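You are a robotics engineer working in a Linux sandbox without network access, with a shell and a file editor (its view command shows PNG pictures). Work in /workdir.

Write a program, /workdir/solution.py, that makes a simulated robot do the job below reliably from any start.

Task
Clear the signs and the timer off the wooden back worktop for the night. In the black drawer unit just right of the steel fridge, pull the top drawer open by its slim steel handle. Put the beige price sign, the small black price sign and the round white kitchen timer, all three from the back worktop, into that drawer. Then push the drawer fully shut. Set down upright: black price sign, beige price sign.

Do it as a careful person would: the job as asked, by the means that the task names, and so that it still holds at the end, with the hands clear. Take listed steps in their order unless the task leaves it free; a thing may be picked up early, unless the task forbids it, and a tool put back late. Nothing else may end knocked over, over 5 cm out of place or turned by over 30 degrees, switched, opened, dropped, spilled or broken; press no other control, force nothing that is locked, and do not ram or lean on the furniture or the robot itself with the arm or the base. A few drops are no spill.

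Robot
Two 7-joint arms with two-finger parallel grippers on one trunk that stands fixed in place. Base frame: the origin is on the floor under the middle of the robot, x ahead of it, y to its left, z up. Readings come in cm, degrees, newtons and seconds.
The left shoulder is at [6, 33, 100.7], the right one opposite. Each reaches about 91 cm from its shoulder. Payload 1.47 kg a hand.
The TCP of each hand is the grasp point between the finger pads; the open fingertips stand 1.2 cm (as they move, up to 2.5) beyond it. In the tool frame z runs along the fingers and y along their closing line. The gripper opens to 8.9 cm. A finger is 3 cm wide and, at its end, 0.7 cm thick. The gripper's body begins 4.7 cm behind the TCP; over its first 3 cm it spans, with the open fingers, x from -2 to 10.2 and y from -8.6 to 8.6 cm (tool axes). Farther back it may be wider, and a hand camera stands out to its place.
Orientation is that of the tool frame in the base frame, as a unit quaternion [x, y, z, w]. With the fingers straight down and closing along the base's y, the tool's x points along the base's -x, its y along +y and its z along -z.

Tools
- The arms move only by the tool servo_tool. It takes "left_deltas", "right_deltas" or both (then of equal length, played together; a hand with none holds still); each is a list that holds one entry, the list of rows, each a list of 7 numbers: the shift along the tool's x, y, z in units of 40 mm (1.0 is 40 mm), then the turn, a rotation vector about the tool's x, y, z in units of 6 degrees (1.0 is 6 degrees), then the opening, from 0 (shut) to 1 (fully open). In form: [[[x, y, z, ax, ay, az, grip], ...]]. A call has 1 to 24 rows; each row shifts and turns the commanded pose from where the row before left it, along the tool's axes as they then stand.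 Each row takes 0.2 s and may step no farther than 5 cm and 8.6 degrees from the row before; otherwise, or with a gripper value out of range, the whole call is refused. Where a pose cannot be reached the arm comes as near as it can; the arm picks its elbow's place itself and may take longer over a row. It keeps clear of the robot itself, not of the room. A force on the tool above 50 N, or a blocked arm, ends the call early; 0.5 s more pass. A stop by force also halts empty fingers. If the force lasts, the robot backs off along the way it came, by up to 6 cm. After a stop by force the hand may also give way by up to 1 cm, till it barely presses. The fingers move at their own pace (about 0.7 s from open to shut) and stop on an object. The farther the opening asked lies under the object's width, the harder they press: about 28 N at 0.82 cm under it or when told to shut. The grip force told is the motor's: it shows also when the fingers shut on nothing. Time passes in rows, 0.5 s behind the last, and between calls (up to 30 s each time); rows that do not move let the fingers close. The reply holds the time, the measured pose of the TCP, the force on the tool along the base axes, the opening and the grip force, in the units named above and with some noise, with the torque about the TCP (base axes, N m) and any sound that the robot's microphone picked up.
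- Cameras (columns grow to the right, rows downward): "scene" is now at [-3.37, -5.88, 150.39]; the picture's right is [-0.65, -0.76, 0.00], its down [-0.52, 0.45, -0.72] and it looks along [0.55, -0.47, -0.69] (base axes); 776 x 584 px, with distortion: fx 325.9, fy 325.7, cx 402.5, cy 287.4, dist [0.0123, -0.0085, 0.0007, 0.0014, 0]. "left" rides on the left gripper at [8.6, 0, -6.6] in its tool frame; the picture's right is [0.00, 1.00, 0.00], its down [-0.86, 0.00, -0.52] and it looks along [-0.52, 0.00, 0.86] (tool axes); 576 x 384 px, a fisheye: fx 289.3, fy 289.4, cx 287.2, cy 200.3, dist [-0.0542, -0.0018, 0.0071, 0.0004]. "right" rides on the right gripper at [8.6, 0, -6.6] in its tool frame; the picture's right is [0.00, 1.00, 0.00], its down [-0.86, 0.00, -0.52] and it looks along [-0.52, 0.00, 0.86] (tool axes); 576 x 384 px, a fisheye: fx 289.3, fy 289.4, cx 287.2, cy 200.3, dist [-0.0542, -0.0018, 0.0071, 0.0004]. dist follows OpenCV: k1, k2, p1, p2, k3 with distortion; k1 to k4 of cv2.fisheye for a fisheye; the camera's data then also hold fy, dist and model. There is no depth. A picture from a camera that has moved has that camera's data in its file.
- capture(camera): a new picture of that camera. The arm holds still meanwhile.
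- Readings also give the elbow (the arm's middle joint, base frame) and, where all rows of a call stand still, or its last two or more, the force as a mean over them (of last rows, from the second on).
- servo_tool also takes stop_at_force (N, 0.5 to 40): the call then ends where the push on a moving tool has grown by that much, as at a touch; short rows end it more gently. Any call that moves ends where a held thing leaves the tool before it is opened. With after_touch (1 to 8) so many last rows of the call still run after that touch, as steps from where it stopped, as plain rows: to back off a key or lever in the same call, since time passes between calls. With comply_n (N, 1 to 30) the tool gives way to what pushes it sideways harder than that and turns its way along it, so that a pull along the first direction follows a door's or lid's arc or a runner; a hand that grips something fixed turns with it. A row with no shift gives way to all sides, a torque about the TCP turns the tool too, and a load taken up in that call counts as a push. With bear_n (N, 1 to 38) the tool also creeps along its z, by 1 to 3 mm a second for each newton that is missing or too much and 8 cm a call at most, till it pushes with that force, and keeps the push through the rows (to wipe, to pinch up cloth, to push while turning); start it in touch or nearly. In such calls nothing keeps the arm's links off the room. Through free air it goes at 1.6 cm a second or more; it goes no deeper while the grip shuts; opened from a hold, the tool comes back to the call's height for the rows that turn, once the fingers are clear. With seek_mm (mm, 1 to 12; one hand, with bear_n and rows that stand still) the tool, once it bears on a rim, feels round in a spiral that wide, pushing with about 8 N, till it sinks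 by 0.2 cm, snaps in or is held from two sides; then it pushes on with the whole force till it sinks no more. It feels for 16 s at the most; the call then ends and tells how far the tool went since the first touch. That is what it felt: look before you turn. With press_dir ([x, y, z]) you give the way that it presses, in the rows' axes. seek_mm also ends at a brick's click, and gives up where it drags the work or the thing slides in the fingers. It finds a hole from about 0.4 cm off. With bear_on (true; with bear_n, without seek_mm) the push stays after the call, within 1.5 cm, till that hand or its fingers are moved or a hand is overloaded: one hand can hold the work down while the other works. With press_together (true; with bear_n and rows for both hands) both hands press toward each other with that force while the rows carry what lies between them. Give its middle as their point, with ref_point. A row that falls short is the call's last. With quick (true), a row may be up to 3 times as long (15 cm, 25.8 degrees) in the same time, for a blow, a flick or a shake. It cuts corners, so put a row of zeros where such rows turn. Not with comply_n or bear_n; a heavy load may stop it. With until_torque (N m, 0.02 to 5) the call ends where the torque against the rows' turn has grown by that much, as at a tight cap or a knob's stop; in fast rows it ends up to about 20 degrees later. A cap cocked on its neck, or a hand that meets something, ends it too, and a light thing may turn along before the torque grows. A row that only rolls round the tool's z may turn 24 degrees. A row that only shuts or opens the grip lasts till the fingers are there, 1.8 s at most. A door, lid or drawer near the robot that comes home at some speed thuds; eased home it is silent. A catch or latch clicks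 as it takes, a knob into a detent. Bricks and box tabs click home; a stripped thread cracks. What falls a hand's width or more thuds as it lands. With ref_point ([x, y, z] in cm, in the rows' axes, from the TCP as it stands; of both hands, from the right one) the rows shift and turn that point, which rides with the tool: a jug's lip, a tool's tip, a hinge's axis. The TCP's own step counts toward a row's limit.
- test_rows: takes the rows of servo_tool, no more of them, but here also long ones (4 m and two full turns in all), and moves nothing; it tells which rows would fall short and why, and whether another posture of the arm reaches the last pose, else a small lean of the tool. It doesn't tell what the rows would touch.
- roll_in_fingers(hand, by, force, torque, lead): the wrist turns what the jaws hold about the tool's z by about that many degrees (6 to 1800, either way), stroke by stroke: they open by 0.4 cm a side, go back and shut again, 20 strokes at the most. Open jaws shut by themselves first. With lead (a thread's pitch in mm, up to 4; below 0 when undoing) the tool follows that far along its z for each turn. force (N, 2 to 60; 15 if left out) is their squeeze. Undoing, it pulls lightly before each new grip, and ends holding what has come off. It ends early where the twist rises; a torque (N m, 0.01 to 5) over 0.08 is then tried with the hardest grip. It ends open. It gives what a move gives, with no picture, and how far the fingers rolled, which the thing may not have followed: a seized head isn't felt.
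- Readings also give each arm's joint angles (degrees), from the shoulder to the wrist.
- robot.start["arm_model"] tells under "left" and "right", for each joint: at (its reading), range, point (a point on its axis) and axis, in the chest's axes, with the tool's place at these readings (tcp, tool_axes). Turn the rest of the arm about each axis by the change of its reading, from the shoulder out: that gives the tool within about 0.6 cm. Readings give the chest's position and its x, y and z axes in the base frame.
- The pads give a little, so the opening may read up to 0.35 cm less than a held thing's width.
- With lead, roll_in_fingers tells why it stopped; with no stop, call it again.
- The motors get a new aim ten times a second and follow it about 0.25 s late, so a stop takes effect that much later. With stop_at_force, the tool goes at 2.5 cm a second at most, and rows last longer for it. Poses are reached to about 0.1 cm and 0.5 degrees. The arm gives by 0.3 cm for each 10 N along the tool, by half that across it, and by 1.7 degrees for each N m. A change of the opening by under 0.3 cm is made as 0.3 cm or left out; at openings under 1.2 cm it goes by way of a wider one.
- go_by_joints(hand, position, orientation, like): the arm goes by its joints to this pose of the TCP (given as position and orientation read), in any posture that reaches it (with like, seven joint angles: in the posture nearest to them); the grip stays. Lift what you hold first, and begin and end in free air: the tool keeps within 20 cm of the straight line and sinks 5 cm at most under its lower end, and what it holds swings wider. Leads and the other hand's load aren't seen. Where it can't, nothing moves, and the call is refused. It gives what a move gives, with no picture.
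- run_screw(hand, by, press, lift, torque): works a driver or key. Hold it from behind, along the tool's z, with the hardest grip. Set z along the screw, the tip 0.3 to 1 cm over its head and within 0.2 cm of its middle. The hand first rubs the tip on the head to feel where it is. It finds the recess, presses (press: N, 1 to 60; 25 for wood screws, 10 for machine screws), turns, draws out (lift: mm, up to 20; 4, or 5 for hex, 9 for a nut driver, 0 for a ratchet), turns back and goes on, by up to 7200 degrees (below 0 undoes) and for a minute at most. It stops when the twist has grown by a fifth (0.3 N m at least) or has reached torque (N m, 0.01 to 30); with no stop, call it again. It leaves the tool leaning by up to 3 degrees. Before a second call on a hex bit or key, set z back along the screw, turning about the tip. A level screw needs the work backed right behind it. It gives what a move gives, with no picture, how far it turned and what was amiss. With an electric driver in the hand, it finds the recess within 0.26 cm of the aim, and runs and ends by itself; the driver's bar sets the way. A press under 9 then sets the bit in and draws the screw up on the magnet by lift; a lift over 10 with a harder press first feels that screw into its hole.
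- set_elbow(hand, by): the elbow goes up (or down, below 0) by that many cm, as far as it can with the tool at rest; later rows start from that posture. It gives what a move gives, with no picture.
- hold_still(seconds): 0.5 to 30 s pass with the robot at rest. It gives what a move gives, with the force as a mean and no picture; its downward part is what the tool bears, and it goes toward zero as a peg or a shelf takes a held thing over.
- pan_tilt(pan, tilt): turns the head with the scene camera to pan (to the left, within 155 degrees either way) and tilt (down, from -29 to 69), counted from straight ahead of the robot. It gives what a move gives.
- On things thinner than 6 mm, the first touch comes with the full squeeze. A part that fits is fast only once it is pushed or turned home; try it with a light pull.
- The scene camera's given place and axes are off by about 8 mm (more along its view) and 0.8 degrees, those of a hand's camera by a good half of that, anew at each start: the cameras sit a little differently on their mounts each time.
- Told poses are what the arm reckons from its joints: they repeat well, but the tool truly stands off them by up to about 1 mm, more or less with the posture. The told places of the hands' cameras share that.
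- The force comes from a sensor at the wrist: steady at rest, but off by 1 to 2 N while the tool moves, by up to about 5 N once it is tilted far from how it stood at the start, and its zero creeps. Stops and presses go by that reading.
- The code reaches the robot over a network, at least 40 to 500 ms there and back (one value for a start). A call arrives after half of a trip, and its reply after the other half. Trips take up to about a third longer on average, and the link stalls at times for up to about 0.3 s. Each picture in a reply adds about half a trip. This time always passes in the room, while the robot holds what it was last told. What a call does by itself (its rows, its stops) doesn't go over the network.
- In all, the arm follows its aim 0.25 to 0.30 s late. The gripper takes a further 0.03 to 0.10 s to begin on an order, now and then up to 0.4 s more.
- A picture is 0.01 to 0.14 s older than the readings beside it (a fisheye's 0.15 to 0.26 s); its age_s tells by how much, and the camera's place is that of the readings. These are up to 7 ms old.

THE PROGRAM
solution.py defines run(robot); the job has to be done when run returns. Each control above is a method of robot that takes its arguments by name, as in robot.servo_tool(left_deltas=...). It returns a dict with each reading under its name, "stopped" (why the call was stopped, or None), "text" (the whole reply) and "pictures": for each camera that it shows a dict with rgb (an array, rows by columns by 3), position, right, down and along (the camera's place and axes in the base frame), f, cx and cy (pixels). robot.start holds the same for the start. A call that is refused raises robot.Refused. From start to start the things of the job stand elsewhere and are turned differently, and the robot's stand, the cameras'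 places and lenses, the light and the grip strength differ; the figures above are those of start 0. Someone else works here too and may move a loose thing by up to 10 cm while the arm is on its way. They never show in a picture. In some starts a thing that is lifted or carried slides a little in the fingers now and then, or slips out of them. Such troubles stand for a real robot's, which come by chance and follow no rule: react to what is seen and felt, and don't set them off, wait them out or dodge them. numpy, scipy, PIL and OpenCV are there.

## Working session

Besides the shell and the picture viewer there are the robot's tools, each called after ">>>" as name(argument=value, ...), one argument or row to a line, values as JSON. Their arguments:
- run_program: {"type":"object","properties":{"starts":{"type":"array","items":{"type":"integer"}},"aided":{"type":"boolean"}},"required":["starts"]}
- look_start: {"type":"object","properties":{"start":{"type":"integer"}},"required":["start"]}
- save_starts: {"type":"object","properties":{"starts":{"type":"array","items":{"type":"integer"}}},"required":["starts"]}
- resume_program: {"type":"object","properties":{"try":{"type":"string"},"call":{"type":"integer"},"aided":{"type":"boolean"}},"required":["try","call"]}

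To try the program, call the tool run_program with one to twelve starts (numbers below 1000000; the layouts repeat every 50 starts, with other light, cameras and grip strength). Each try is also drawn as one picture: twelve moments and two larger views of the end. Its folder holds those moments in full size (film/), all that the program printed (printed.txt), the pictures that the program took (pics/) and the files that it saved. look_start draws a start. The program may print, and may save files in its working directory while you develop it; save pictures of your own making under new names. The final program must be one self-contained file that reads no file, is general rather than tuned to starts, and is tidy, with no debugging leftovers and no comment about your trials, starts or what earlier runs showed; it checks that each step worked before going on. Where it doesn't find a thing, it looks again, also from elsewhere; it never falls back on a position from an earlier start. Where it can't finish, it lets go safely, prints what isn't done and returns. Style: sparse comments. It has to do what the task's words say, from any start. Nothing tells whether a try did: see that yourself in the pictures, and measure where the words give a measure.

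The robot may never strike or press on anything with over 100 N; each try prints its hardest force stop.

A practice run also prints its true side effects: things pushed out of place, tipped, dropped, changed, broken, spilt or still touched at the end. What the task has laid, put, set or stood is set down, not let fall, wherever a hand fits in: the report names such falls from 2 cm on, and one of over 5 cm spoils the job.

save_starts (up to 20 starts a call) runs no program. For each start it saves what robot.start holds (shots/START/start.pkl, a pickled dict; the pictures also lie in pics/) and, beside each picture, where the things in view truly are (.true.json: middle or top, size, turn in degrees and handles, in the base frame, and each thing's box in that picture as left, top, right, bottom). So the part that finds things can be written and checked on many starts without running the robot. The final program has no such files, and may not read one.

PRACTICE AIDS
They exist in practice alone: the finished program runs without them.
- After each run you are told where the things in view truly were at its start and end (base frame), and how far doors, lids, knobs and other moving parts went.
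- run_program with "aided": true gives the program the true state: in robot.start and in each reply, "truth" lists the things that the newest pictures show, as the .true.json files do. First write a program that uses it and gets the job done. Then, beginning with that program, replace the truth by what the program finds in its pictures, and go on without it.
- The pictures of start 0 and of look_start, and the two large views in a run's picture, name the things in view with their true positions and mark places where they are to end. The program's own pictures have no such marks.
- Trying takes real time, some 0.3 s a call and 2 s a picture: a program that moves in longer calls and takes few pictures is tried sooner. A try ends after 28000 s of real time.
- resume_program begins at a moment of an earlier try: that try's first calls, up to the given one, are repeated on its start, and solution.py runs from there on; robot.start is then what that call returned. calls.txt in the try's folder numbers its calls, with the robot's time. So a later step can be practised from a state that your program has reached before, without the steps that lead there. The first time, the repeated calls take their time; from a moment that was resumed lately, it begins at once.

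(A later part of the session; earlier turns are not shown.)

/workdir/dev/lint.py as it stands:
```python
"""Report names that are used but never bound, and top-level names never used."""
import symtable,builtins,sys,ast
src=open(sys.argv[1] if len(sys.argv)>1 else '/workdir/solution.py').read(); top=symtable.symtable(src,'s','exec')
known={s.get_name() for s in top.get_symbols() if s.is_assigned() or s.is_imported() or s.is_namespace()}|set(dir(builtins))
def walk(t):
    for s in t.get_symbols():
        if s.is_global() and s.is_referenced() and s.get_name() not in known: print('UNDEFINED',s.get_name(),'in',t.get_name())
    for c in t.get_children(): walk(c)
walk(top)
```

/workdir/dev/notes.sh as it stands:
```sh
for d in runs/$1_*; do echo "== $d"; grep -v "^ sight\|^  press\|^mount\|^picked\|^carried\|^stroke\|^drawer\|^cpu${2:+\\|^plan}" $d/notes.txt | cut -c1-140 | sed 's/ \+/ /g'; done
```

>>> run_program(
  starts=[124,125,126,127,128,129,150,151,152,153,154,155],
  aided=true,
)

```text
start 124: the program ran to its end; ended at 546 s after 214 calls; force stops 0; side effects: none; picture: runs/037_start124/film.png
truly, at the start (base frame, cm): top right back counter drawer middle [78.5, 9.0, 78.8], slid to 3.0 (shut 0.0, open 47.5); kitchen timer middle [65.7, -1.4, 92.7], turned -110.0 degrees; price sign middle [82.7, 8.4, 93.9], turned -3.0 degrees; beige price sign middle [75.1, -14.5, 95.0], turned -98.0 degrees; dial middle [65.7, -1.4, 95.8], turned to 0.0 degrees (shut 0.0, open 355.0); oven door middle [60.1, -46.0, 122.9], turned to 0.0 degrees (shut 0.0, open 88.0)
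truly, at the end (base frame, cm): top right back counter drawer middle [81.5, 9.0, 78.8], slid to 0.0 (shut 0.0, open 47.5); kitchen timer middle [74.2, 19.4, 78.5], turned -91.0 degrees; price sign middle [71.7, 11.0, 79.6], turned -60.0 degrees; beige price sign middle [74.3, -0.5, 80.8], turned -90.0 degrees; oven stop key middle [60.2, -34.3, 153.0], slid to -0.0 (shut 0.0, open 0.2); oven time dial middle [59.1, -34.3, 147.5], turned to 0.0 degrees (shut 0.0, open 180.0); oven start key middle [60.2, -57.7, 153.0], slid to -0.0 (shut 0.0, open 0.2); right espresso machine steam knob middle [65.6, 55.5, 129.2], turned to 0.0 degrees (shut 0.0, open 90.0); oven door middle [60.1, -46.0, 122.9], turned to 0.0 degrees (shut 0.0, open 88.0)
truly, parts that move: top right back counter drawer slides from 0 (shut) to 475 (open) mm: 30 at the start, -0 to 287.5 on the way, 0 at the end; dial turns from 0 (shut) to 355 (open) degrees: 0 at the start, 0 to 0.2 on the way, 0.1 at the end; oven door turns from 0 (shut) to 88 (open) degrees: 0 at the start, 0 to 0 on the way, 0 at the end; right espresso machine steam knob turns from 0 (shut) to 90 (open) degrees: 0 at the start, 0 to 0 on the way, 0 at the end; coffee grinder speed dial turns from 0 (shut) to 120 (open) degrees: 0 at the start, 0 to 0 on the way, 0 at the end; right espresso machine brew knob turns from 0 (shut) to 60 (open) degrees: 0 at the start, 0 to 0 on the way, 0 at the end; oven power switch turns from -9 (shut) to 9 (open) degrees: 9 at the start, 9 to 9 on the way, 9 at the end; second right back counter drawer slides from 0 (shut) to 475 (open) mm: 0 at the start, 0 to 0 on the way, 0 at the end
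Done.

start 125: the program ran to its end; ended at 512 s after 196 calls; force stops 0; side effects: none; picture: runs/037_start125/film.png
truly, at the start (base frame, cm): top right back counter drawer middle [78.5, 9.0, 78.8], slid to 3.0 (shut 0.0, open 47.5); kitchen timer middle [67.9, 12.5, 92.7], turned 81.0 degrees; price sign middle [61.4, 39.2, 93.9], turned 54.0 degrees; beige price sign middle [73.6, 2.7, 95.0], turned 28.0 degrees; dial middle [67.9, 12.5, 95.8], turned to 0.0 degrees (shut 0.0, open 355.0)
truly, at the end (base frame, cm): top right back counter drawer middle [81.5, 9.0, 78.8], slid to -0.0 (shut 0.0, open 47.5); kitchen timer middle [74.4, -5.9, 78.5], turned -27.0 degrees; price sign middle [77.3, 4.7, 79.6], turned 60.0 degrees; beige price sign middle [77.0, 18.0, 80.8], turned 45.0 degrees; oven stop key middle [60.2, -34.3, 153.0], slid to -0.0 (shut 0.0, open 0.2); oven time dial middle [59.1, -34.3, 147.5], turned to 0.0 degrees (shut 0.0, open 180.0); oven start key middle [60.2, -57.7, 153.0], slid to -0.0 (shut 0.0, open 0.2); right espresso machine steam knob middle [65.6, 55.5, 129.2], turned to 0.0 degrees (shut 0.0, open 90.0); oven door middle [60.1, -46.0, 122.9], turned to 0.0 degrees (shut 0.0, open 88.0)
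truly, parts that move: top right back counter drawer slides from 0 (shut) to 475 (open) mm: 30 at the start, -0 to 285.7 on the way, -0 at the end; dial turns from 0 (shut) to 355 (open) degrees: 0 at the start, 0 to 0 on the way, 0 at the end; oven door turns from 0 (shut) to 88 (open) degrees: 0 at the start, 0 to 0 on the way, 0 at the end; coffee grinder speed dial turns from 0 (shut) to 120 (open) degrees: 0 at the start, 0 to 0 on the way, 0 at the end; right espresso machine brew knob turns from 0 (shut) to 60 (open) degrees: 0 at the start, 0 to 0 on the way, 0 at the end; right espresso machine steam knob turns from 0 (shut) to 90 (open) degrees: 0 at the start, 0 to 0 on the way, 0 at the end; oven power switch turns from -9 (shut) to 9 (open) degrees: 9 at the start, 9 to 9 on the way, 9 at the end; second right back counter drawer slides from 0 (shut) to 475 (open) mm: 0 at the start, 0 to 0 on the way, 0 at the end
Done.

start 126: the program ran to its end; ended at 538 s after 222 calls; force stops 0; side effects: none; picture: runs/037_start126/film.png
truly, at the start (base frame, cm): top right back counter drawer middle [73.5, 14.0, 78.8], slid to 3.0 (shut 0.0, open 47.5); kitchen timer middle [70.2, -9.7, 92.7], turned 17.0 degrees; price sign middle [76.7, 11.3, 93.9], turned 52.0 degrees; beige price sign middle [79.4, -10.5, 95.0], turned -104.0 degrees; oven door middle [55.1, -41.0, 122.9], turned to 0.0 degrees (shut 0.0, open 88.0); dial middle [70.2, -9.7, 95.8], turned to 0.0 degrees (shut 0.0, open 355.0); mug middle [67.0, 24.9, 95.7], turned -70.0 degrees; milk jug middle [65.0, 37.0, 96.0], turned -90.0 degrees
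truly, at the end (base frame, cm): top right back counter drawer middle [76.5, 14.0, 78.8], slid to 0.0 (shut 0.0, open 47.5); kitchen timer middle [70.0, 0.9, 78.5], turned 0.0 degrees; price sign middle [74.8, 12.0, 79.6], turned 45.0 degrees; beige price sign middle [67.0, 23.4, 80.8], turned -90.0 degrees; oven stop key middle [55.2, -29.3, 153.0], slid to -0.0 (shut 0.0, open 0.2); oven time dial middle [54.1, -29.3, 147.5], turned to 0.0 degrees (shut 0.0, open 180.0); oven start key middle [55.2, -52.7, 153.0], slid to -0.0 (shut 0.0, open 0.2); right espresso machine steam knob middle [60.6, 60.5, 129.2], turned to 0.0 degrees (shut 0.0, open 90.0); oven door middle [55.1, -41.0, 122.9], turned to 0.0 degrees (shut 0.0, open 88.0)
truly, parts that move: top right back counter drawer slides from 0 (shut) to 475 (open) mm: 30 at the start, -0 to 288.8 on the way, 0 at the end; oven door turns from 0 (shut) to 88 (open) degrees: 0 at the start, 0 to 0 on the way, 0 at the end; dial turns from 0 (shut) to 355 (open) degrees: 0 at the start, 0 to 0.2 on the way, 0.2 at the end; right espresso machine steam knob turns from 0 (shut) to 90 (open) degrees: 0 at the start, 0 to 0 on the way, 0 at the end; coffee grinder speed dial turns from 0 (shut) to 120 (open) degrees: 0 at the start, 0 to 0 on the way, 0 at the end; right espresso machine brew knob turns from 0 (shut) to 60 (open) degrees: 0 at the start, 0 to 0 on the way, 0 at the end; oven power switch turns from -9 (shut) to 9 (open) degrees: 9 at the start, 9 to 9 on the way, 9 at the end; second right back counter drawer slides from 0 (shut) to 475 (open) mm: 0 at the start, 0 to 0 on the way, 0 at the end
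Done.

start 127: the program ran to its end; ended at 483 s after 207 calls; force stops 0; side effects: none; picture: runs/037_start127/film.png
truly, at the start (base frame, cm): top right back counter drawer middle [73.5, 9.0, 78.8], slid to 3.0 (shut 0.0, open 47.5); kitchen timer middle [82.4, -20.8, 92.7], turned 135.0 degrees; price sign middle [55.6, -16.1, 93.9], turned 155.0 degrees; beige price sign middle [71.3, -13.0, 95.0], turned -120.0 degrees; oven door middle [55.1, -46.0, 122.9], turned to 0.0 degrees (shut 0.0, open 88.0); mug middle [67.0, 12.7, 95.7], turned -70.0 degrees; milk jug middle [65.0, 24.7, 96.0], turned -90.0 degrees
truly, at the end (base frame, cm): top right back counter drawer middle [76.5, 9.0, 78.8], slid to -0.0 (shut 0.0, open 47.5); kitchen timer middle [73.2, -3.4, 78.5], turned 137.0 degrees; price sign middle [69.2, 10.2, 79.6], turned 180.0 degrees; beige price sign middle [68.3, 20.4, 80.8], turned -135.0 degrees; oven stop key middle [55.2, -34.3, 153.0], slid to -0.0 (shut 0.0, open 0.2); oven time dial middle [54.1, -34.3, 147.5], turned to 0.0 degrees (shut 0.0, open 180.0); oven start key middle [55.2, -57.7, 153.0], slid to -0.0 (shut 0.0, open 0.2); right espresso machine steam knob middle [60.6, 55.5, 129.2], turned to 0.0 degrees (shut 0.0, open 90.0); oven door middle [55.1, -46.0, 122.9], turned to 0.0 degrees (shut 0.0, open 88.0)
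truly, parts that move: top right back counter drawer slides from 0 (shut) to 475 (open) mm: 30 at the start, -0 to 286.5 on the way, -0 at the end; oven door turns from 0 (shut) to 88 (open) degrees: 0 at the start, 0 to 0 on the way, 0 at the end; right espresso machine steam knob turns from 0 (shut) to 90 (open) degrees: 0 at the start, 0 to 0 on the way, 0 at the end; coffee grinder speed dial turns from 0 (shut) to 120 (open) degrees: 0 at the start, 0 to 0 on the way, 0 at the end; dial turns from 0 (shut) to 355 (open) degrees: 0 at the start, 0 to 0 on the way, 0 at the end; oven power switch turns from -9 (shut) to 9 (open) degrees: 9 at the start, 9 to 9 on the way, 9 at the end; second right back counter drawer slides from 0 (shut) to 475 (open) mm: 0 at the start, 0 to 0 on the way, 0 at the end; third right back counter drawer slides from 0 (shut) to 475 (open) mm: 0 at the start, 0 to 0 on the way, 0 at the end
Done.

start 128: the program ran to its end; ended at 530 s after 195 calls; force stops 0; side effects: none; picture: runs/037_start128/film.png
truly, at the start (base frame, cm): top right back counter drawer middle [65.5, -45.6, 78.8], slid to 3.0 (shut 0.0, open 47.5); kitchen timer middle [43.0, -45.7, 92.7], turned -39.0 degrees; price sign middle [41.6, -57.1, 93.9], turned 4.0 degrees; beige price sign middle [53.2, -70.4, 95.0], turned 92.0 degrees; dial middle [43.0, -45.7, 95.8], turned to 0.0 degrees (shut 0.0, open 355.0); oven door middle [13.5, -71.5, 122.9], turned to 0.0 degrees (shut 0.0, open 88.0); mug middle [63.5, -38.3, 95.7], turned -115.0 degrees; bag of sugar middle [73.6, -70.7, 97.9], turned -135.0 degrees
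truly, at the end (base frame, cm): top right back counter drawer middle [67.6, -47.8, 78.8], slid to 0.0 (shut 0.0, open 47.5)
truly, parts that move: top right back counter drawer slides from 0 (shut) to 475 (open) mm: 30 at the start, -0 to 224.7 on the way, 0 at the end; dial turns from 0 (shut) to 355 (open) degrees: 0 at the start, 0 to 0 on the way, 0 at the end; oven door turns from 0 (shut) to 88 (open) degrees: 0 at the start, 0 to 0 on the way, 0 at the end; right espresso machine steam knob turns from 0 (shut) to 90 (open) degrees: 0 at the start, 0 to 0 on the way, 0 at the end; right espresso machine brew knob turns from 0 (shut) to 60 (open) degrees: 0 at the start, 0 to 0 on the way, 0 at the end; second right back counter drawer slides from 0 (shut) to 475 (open) mm: 0 at the start, 0 to 0 on the way, 0 at the end; third right back counter drawer slides from 0 (shut) to 475 (open) mm: 0 at the start, 0 to 0 on the way, 0 at the end; oven power switch turns from -9 (shut) to 9 (open) degrees: 9 at the start, 9 to 9 on the way, 9 at the end
Done.

start 129: the program ran to its end; ended at 524 s after 196 calls; force stops 0; side effects: none; picture: runs/037_start129/film.png
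truly, at the start (base frame, cm): top right back counter drawer middle [73.5, 9.0, 78.8], slid to 3.0 (shut 0.0, open 47.5); kitchen timer middle [76.4, -20.9, 92.7], turned 55.0 degrees; price sign middle [55.7, 20.4, 93.9], turned -101.0 degrees; beige price sign middle [78.1, -3.9, 95.0], turned -19.0 degrees; oven door middle [55.1, -46.0, 122.9], turned to 0.0 degrees (shut 0.0, open 88.0); mug middle [67.0, 26.3, 95.7], turned -70.0 degrees; dial middle [76.4, -20.9, 95.8], turned to 0.0 degrees (shut 0.0, open 355.0); milk jug middle [65.0, 38.4, 96.0], turned -90.0 degrees
truly, at the end (base frame, cm): top right back counter drawer middle [76.5, 9.0, 78.8], slid to 0.0 (shut 0.0, open 47.5); oven stop key middle [55.2, -34.3, 153.0], slid to -0.0 (shut 0.0, open 0.2); oven time dial middle [54.1, -34.3, 147.5], turned to 0.0 degrees (shut 0.0, open 180.0); oven start key middle [55.2, -57.7, 153.0], slid to -0.0 (shut 0.0, open 0.2); right espresso machine steam knob middle [60.6, 55.5, 129.2], turned to 0.0 degrees (shut 0.0, open 90.0); oven door middle [55.1, -46.0, 122.9], turned to 0.0 degrees (shut 0.0, open 88.0)
truly, parts that move: top right back counter drawer slides from 0 (shut) to 475 (open) mm: 30 at the start, -0 to 288.7 on the way, 0 at the end; oven door turns from 0 (shut) to 88 (open) degrees: 0 at the start, 0 to 0 on the way, 0 at the end; dial turns from 0 (shut) to 355 (open) degrees: 0 at the start, 0 to 0.1 on the way, 0.1 at the end; right espresso machine steam knob turns from 0 (shut) to 90 (open) degrees: 0 at the start, 0 to 0 on the way, 0 at the end; coffee grinder speed dial turns from 0 (shut) to 120 (open) degrees: 0 at the start, 0 to 0 on the way, 0 at the end; oven power switch turns from -9 (shut) to 9 (open) degrees: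 9 at the start, 9 to 9 on the way, 9 at the end; second right back counter drawer slides from 0 (shut) to 475 (open) mm: 0 at the start, 0 to 0 on the way, 0 at the end; third right back counter drawer slides from 0 (shut) to 475 (open) mm: 0 at the start, 0 to 0 on the way, 0 at the end
Done.

start 150: the program ran to its end; ended at 446 s after 191 calls; force stops 0; side effects: none; picture: runs/037_start150/film.png
truly, at the start (base frame, cm): top right back counter drawer middle [69.0, -42.1, 78.8], slid to 3.0 (shut 0.0, open 47.5); kitchen timer middle [36.6, -52.9, 92.7], turned -51.0 degrees; price sign middle [61.5, -35.6, 93.9], turned -143.0 degrees; beige price sign middle [67.7, -46.7, 95.0], turned 109.0 degrees; dial middle [36.6, -52.9, 95.8], turned to 0.0 degrees (shut 0.0, open 355.0); oven door middle [17.0, -67.9, 122.9], turned to 0.0 degrees (shut 0.0, open 88.0)
truly, at the end (base frame, cm): top right back counter drawer middle [71.1, -44.2, 78.8], slid to 0.0 (shut 0.0, open 47.5)
truly, parts that move: top right back counter drawer slides from 0 (shut) to 475 (open) mm: 30 at the start, -0 to 277.3 on the way, 0 at the end; dial turns from 0 (shut) to 355 (open) degrees: 0 at the start, 0 to 0.1 on the way, 0 at the end; oven door turns from 0 (shut) to 88 (open) degrees: 0 at the start, 0 to 0 on the way, 0 at the end; right espresso machine steam knob turns from 0 (shut) to 90 (open) degrees: 0 at the start, 0 to 0 on the way, 0 at the end; right espresso machine brew knob turns from 0 (shut) to 60 (open) degrees: 0 at the start, 0 to 0 on the way, 0 at the end; second right back counter drawer slides from 0 (shut) to 475 (open) mm: 0 at the start, 0 to 0 on the way, 0 at the end; third right back counter drawer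 slides from 0 (shut) to 475 (open) mm: 0 at the start, 0 to 0 on the way, 0 at the end; oven power switch turns from -9 (shut) to 9 (open) degrees: 9 at the start, 9 to 9 on the way, 9 at the end
Done.

start 151: the program ran to its end; ended at 490 s after 212 calls; force stops 0; side effects: none; picture: runs/037_start151/film.png
truly, at the start (base frame, cm): top right back counter drawer middle [68.5, 4.0, 78.8], slid to 3.0 (shut 0.0, open 47.5); kitchen timer middle [64.1, -29.8, 92.7], turned 97.0 degrees; price sign middle [71.6, 14.7, 93.9], turned 103.0 degrees; beige price sign middle [53.2, -25.2, 95.0], turned 63.0 degrees; mug middle [62.0, 21.1, 95.7], turned -70.0 degrees; dial middle [64.1, -29.8, 95.8], turned to 0.0 degrees (shut 0.0, open 355.0); oven door middle [50.1, -51.0, 122.9], turned to 0.0 degrees (shut 0.0, open 88.0); milk jug middle [60.0, 33.1, 96.0], turned -90.0 degrees; right espresso machine steam knob middle [55.6, 50.5, 129.2], turned to 0.0 degrees (shut 0.0, open 90.0)
truly, at the end (base frame, cm): top right back counter drawer middle [71.5, 4.0, 78.8], slid to -0.0 (shut 0.0, open 47.5); kitchen timer middle [60.6, -1.0, 78.5], turned 52.0 degrees; price sign middle [69.4, -8.0, 79.6], turned 60.0 degrees; beige price sign middle [65.9, 15.2, 80.8], turned -135.0 degrees; oven stop key middle [50.2, -39.3, 153.0], slid to -0.0 (shut 0.0, open 0.2); oven time dial middle [49.1, -39.3, 147.5], turned to 0.0 degrees (shut 0.0, open 180.0); oven start key middle [50.2, -62.7, 153.0], slid to -0.0 (shut 0.0, open 0.2); right espresso machine steam knob middle [55.6, 50.5, 129.2], turned to 0.0 degrees (shut 0.0, open 90.0); espresso cup middle [73.2, 57.0, 140.5], turned -155.0 degrees; oven door middle [50.1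, -51.0, 122.9], turned to 0.0 degrees (shut 0.0, open 88.0)
truly, parts that move: top right back counter drawer slides from 0 (shut) to 475 (open) mm: 30 at the start, -0 to 286.6 on the way, -0 at the end; dial turns from 0 (shut) to 355 (open) degrees: 0 at the start, 0 to 0 on the way, 0 at the end; oven door turns from 0 (shut) to 88 (open) degrees: 0 at the start, 0 to 0 on the way, 0 at the end; right espresso machine steam knob turns from 0 (shut) to 90 (open) degrees: 0 at the start, 0 to 0 on the way, 0 at the end; coffee grinder speed dial turns from 0 (shut) to 120 (open) degrees: 0 at the start, 0 to 0 on the way, 0 at the end; oven power switch turns from -9 (shut) to 9 (open) degrees: 9 at the start, 9 to 9 on the way, 9 at the end; second right back counter drawer slides from 0 (shut) to 475 (open) mm: 0 at the start, 0 to 0 on the way, 0 at the end; third right back counter drawer slides from 0 (shut) to 475 (open) mm: 0 at the start, 0 to 0 on the way, 0 at the end
Done.

start 152: the program ran to its end; ended at 545 s after 206 calls; force stops 0; side effects: none; picture: runs/037_start152/film.png
truly, at the start (base frame, cm): top right back counter drawer middle [83.5, 9.0, 78.8], slid to 3.0 (shut 0.0, open 47.5); kitchen timer middle [77.9, -24.2, 92.7], turned 117.0 degrees; price sign middle [79.5, -0.4, 93.9], turned -110.0 degrees; beige price sign middle [90.0, -12.1, 95.0], turned -103.0 degrees; oven door middle [65.1, -46.0, 122.9], turned to 0.0 degrees (shut 0.0, open 88.0)
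truly, at the end (base frame, cm): top right back counter drawer middle [86.5, 9.0, 78.8], slid to 0.0 (shut 0.0, open 47.5); kitchen timer middle [83.3, -3.5, 78.5], turned 133.0 degrees; price sign middle [76.1, 22.9, 79.6], turned -135.0 degrees; beige price sign middle [81.8, 14.4, 80.8], turned -151.0 degrees; oven stop key middle [65.2, -34.3, 153.0], slid to -0.0 (shut 0.0, open 0.2); oven time dial middle [64.1, -34.3, 147.5], turned to 0.0 degrees (shut 0.0, open 180.0); oven start key middle [65.2, -57.7, 153.0], slid to -0.0 (shut 0.0, open 0.2); right espresso machine steam knob middle [70.6, 55.5, 129.2], turned to 0.0 degrees (shut 0.0, open 90.0)
truly, parts that move: top right back counter drawer slides from 0 (shut) to 475 (open) mm: 30 at the start, -0 to 288.8 on the way, 0 at the end; oven door turns from 0 (shut) to 88 (open) degrees: 0 at the start, 0 to 0 on the way, 0 at the end; right espresso machine steam knob turns from 0 (shut) to 90 (open) degrees: 0 at the start, 0 to 0 on the way, 0 at the end; dial turns from 0 (shut) to 355 (open) degrees: 0 at the start, 0 to 0 on the way, 0 at the end; right espresso machine brew knob turns from 0 (shut) to 60 (open) degrees: 0 at the start, 0 to 0 on the way, 0 at the end; oven power switch turns from -9 (shut) to 9 (open) degrees: 9 at the start, 9 to 9 on the way, 9 at the end; second right back counter drawer slides from 0 (shut) to 475 (open) mm: 0 at the start, 0 to 0 on the way, 0 at the end; third right back counter drawer slides from 0 (shut) to 475 (open) mm: 0 at the start, 0 to 0 on the way, 0 at the end
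Done.

start 153: the program ran to its end; ended at 438 s after 181 calls; force stops 0; side effects: none; picture: runs/037_start153/film.png
truly, at the start (base frame, cm): top right back counter drawer middle [78.5, 14.0, 78.8], slid to 3.0 (shut 0.0, open 47.5); kitchen timer middle [81.9, -7.9, 92.7], turned -150.0 degrees; price sign middle [73.3, -3.9, 93.9], turned 82.0 degrees; beige price sign middle [63.2, -4.3, 95.0], turned 145.0 degrees; oven door middle [60.1, -41.0, 122.9], turned to 0.0 degrees (shut 0.0, open 88.0); mug middle [72.0, 19.8, 95.7], turned -70.0 degrees; milk jug middle [70.0, 31.9, 96.0], turned -90.0 degrees
truly, at the end (base frame, cm): top right back counter drawer middle [81.5, 14.0, 78.8], slid to -0.0 (shut 0.0, open 47.5); kitchen timer middle [76.1, 26.4, 78.5], turned -90.0 degrees; price sign middle [77.0, 11.8, 79.6], turned 75.0 degrees; beige price sign middle [73.1, 2.4, 80.8], turned 150.0 degrees; oven stop key middle [60.2, -29.3, 153.0], slid to -0.0 (shut 0.0, open 0.2); oven time dial middle [59.1, -29.3, 147.5], turned to 0.0 degrees (shut 0.0, open 180.0); oven start key middle [60.2, -52.7, 153.0], slid to -0.0 (shut 0.0, open 0.2); oven door middle [60.1, -41.0, 122.9], turned to 0.0 degrees (shut 0.0, open 88.0); right espresso machine steam knob middle [65.6, 60.5, 129.2], turned to 0.0 degrees (shut 0.0, open 90.0)
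truly, parts that move: top right back counter drawer slides from 0 (shut) to 475 (open) mm: 30 at the start, -0 to 284.2 on the way, -0 at the end; oven door turns from 0 (shut) to 88 (open) degrees: 0 at the start, 0 to 0 on the way, 0 at the end; right espresso machine steam knob turns from 0 (shut) to 90 (open) degrees: 0 at the start, 0 to 0 on the way, 0 at the end; dial turns from 0 (shut) to 355 (open) degrees: 0 at the start, 0 to 0 on the way, 0 at the end; coffee grinder speed dial turns from 0 (shut) to 120 (open) degrees: 0 at the start, 0 to 0 on the way, 0 at the end; oven power switch turns from -9 (shut) to 9 (open) degrees: 9 at the start, 9 to 9 on the way, 9 at the end; second right back counter drawer slides from 0 (shut) to 475 (open) mm: 0 at the start, 0 to 0 on the way, 0 at the end; third right back counter drawer slides from 0 (shut) to 475 (open) mm: 0 at the start, 0 to 0 on the way, 0 at the end
Done.

start 154: the program ran to its end; ended at 499 s after 186 calls; force stops 0; side effects: none; picture: runs/037_start154/film.png
truly, at the start (base frame, cm): top right back counter drawer middle [73.6, 14.0, 78.8], slid to 3.0 (shut 0.0, open 47.5); kitchen timer middle [62.9, -19.0, 92.7], turned 125.0 degrees; price sign middle [72.9, 3.1, 93.9], turned -32.0 degrees; beige price sign middle [57.9, -4.1, 95.0], turned -100.0 degrees; dial middle [62.9, -19.0, 95.8], turned to 0.0 degrees (shut 0.0, open 355.0); oven door middle [55.1, -41.0, 122.9], turned to 0.0 degrees (shut 0.0, open 88.0); mug middle [67.0, 17.8, 95.7], turned -70.0 degrees; milk jug middle [65.0, 29.8, 96.0], turned -90.0 degrees
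truly, at the end (base frame, cm): top right back counter drawer middle [76.6, 14.0, 78.8], slid to 0.0 (shut 0.0, open 47.5); kitchen timer middle [71.5, 11.6, 78.5], turned 141.0 degrees; price sign middle [70.8, 24.5, 79.6], turned -59.0 degrees; beige price sign middle [68.8, 3.1, 80.8], turned -45.0 degrees; oven stop key middle [55.2, -29.3, 153.0], slid to -0.0 (shut 0.0, open 0.2); oven time dial middle [54.1, -29.3, 147.5], turned to 0.0 degrees (shut 0.0, open 180.0); oven start key middle [55.2, -52.7, 153.0], slid to -0.0 (shut 0.0, open 0.2); right espresso machine steam knob middle [60.6, 60.5, 129.2], turned to 0.0 degrees (shut 0.0, open 90.0); oven door middle [55.1, -41.0, 122.9], turned to 0.0 degrees (shut 0.0, open 88.0)
truly, parts that move: top right back counter drawer slides from 0 (shut) to 475 (open) mm: 30 at the start, -0 to 287.7 on the way, 0 at the end; dial turns from 0 (shut) to 355 (open) degrees: 0 at the start, 0 to 0 on the way, 0 at the end; oven door turns from 0 (shut) to 88 (open) degrees: 0 at the start, 0 to 0 on the way, 0 at the end; coffee grinder speed dial turns from 0 (shut) to 120 (open) degrees: 0 at the start, 0 to 0 on the way, 0 at the end; right espresso machine steam knob turns from 0 (shut) to 90 (open) degrees: 0 at the start, 0 to 0 on the way, 0 at the end; right espresso machine brew knob turns from 0 (shut) to 60 (open) degrees: 0 at the start, 0 to 0 on the way, 0 at the end; oven power switch turns from -9 (shut) to 9 (open) degrees: 9 at the start, 9 to 9 on the way, 9 at the end; second right back counter drawer slides from 0 (shut) to 475 (open) mm: 0 at the start, 0 to 0 on the way, 0 at the end
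Done.

start 155: the program ran to its end; ended at 677 s after 296 calls; force stops 0; side effects: none; picture: runs/037_start155/film.png
truly, at the start (base frame, cm): top right back counter drawer middle [78.6, 19.0, 78.8], slid to 3.0 (shut 0.0, open 47.5); kitchen timer middle [78.1, 12.1, 92.7], turned 174.0 degrees; price sign middle [64.8, 5.3, 93.9], turned -106.0 degrees; beige price sign middle [73.4, -4.3, 95.0], turned 77.0 degrees; oven door middle [60.1, -36.0, 122.9], turned to 0.0 degrees (shut 0.0, open 88.0)
truly, at the end (base frame, cm): top right back counter drawer middle [81.6, 19.0, 78.8], slid to -0.0 (shut 0.0, open 47.5); kitchen timer middle [74.4, 31.3, 78.5], turned -96.0 degrees; price sign middle [79.0, 22.8, 79.6], turned -165.0 degrees; beige price sign middle [72.8, 8.0, 80.8], turned 120.0 degrees; oven stop key middle [60.2, -24.3, 153.0], slid to -0.0 (shut 0.0, open 0.2); oven time dial middle [59.1, -24.3, 147.5], turned to 0.0 degrees (shut 0.0, open 180.0); oven start key middle [60.2, -47.7, 153.0], slid to -0.0 (shut 0.0, open 0.2); oven door middle [60.1, -36.0, 122.9], turned to 0.0 degrees (shut 0.0, open 88.0); right espresso machine steam knob middle [65.6, 65.5, 129.2], turned to 0.0 degrees (shut 0.0, open 90.0)
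truly, parts that move: top right back counter drawer slides from 0 (shut) to 475 (open) mm: 30 at the start, -0 to 287.9 on the way, -0 at the end; oven door turns from 0 (shut) to 88 (open) degrees: 0 at the start, 0 to 0 on the way, 0 at the end; right espresso machine steam knob turns from 0 (shut) to 90 (open) degrees: 0 at the start, 0 to 0 on the way, 0 at the end; dial turns from 0 (shut) to 355 (open) degrees: 0 at the start, 0 to 0.1 on the way, 0.1 at the end; coffee grinder speed dial turns from 0 (shut) to 120 (open) degrees: 0 at the start, 0 to 0 on the way, 0 at the end; second right back counter drawer slides from 0 (shut) to 475 (open) mm: 0 at the start, 0 to 0 on the way, 0 at the end; third right back counter drawer slides from 0 (shut) to 475 (open) mm: 0 at the start, 0 to 0 on the way, 0 at the end; oven power switch turns from -9 (shut) to 9 (open) degrees: 9 at the start, 9 to 9 on the way, 9 at the end
Done.
```

```bash
cd /workdir; dev/notes.sh 037 x
```

```text
== runs/037_start124
ALARM beige sign 13
NOT PICKED beige sign 6.75 t 156.10
== runs/037_start125
ALARM timer 25
NOT PICKED timer 8.84 t 330.50
== runs/037_start126
STOP left 175.80 [-11.9 10. 89.4] ['stop_at_force'] stopped in row 7 (left hand): the held thing left the tool; the commanded pose is now
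LOST beige sign [-13.2 5. 76.8 -89.9] 
TIP beige sign True left 1.37 [-13.6 2.2 76.8 -86.5] 
== runs/037_start127
STOP right 315.00 [ 19.7 -23.6 97.4] [] stopped in row 10 (right hand): the held thing left the tool; the commanded pose is now the measure
LOST timer [ 20.3 -24.1 91. -0.5] 
== runs/037_start128
NO PLAN timer inf
ALARM timer 23
NOT PICKED timer 8.88 t 337.20
== runs/037_start129
ALARM timer 23
NOT PICKED timer 8.89 t 331.80
== runs/037_start150
== runs/037_start151
== runs/037_start152
== runs/037_start153
== runs/037_start154
== runs/037_start155
STOP left 160.00 [ -8.3 -9.8 108.6] [] stopped in row 13 (left hand): the held thing left the tool; the commanded pose is now the measured 
LOST beige sign [ -7.1 -10.1 76.8 75.3] 
SHOVE 0 [5. 0.6] beige sign left 3.96 [-12.8 -0.5 76.8 -65.2] face
TIP beige sign True left 3.29 [-14. -0. 76.8 123.1] 
STOP left 386.80 [-10.8 3.9 94.8] ['stop_at_force'] stopped in row 2 (left hand): the held thing left the tool; the commanded pose is now
LOST black sign [ -11.4 4.9 76.8 -149.6] 
TIP black sign True left 0.61 [ -5.7 5.9 76.8 -151.4] 
```

```bash
cd /workdir; ls; ls src dev; cat dev/build.sh; wc -l src/*.py solution.py
```

```text
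__pycache__
dev
old
pics
runs
shots
solution.py
src
start0
tab.py
dev:
__pycache__
all.sh
base.py
build.sh
caps.txt
carve.pkl
carve.py
carve2.py
data.py
drawers.py
fake.py
fing.py
lines.py
lint.py
mont.py
notes.sh
offline.py
ov.py
prof.py
sheet.py
state.py
truth.py
viz.py

src:
a_geom.py
b_plan.py
c_vision.py
d_body.py
e_watch.py
f_job.py
x_drop.py
x_resume.py
y_debug.py
#!/bin/bash
cd /workdir/src; cat "$@" > /workdir/solution.py; python3 -m py_compile /workdir/solution.py && wc -l /workdir/solution.py
python3 /workdir/dev/lint.py
   433 src/a_geom.py
   379 src/b_plan.py
   259 src/c_vision.py
   116 src/d_body.py
   233 src/e_watch.py
   294 src/f_job.py
    34 src/x_drop.py
    13 src/x_resume.py
   100 src/y_debug.py
  1814 solution.py
  3675 total
```

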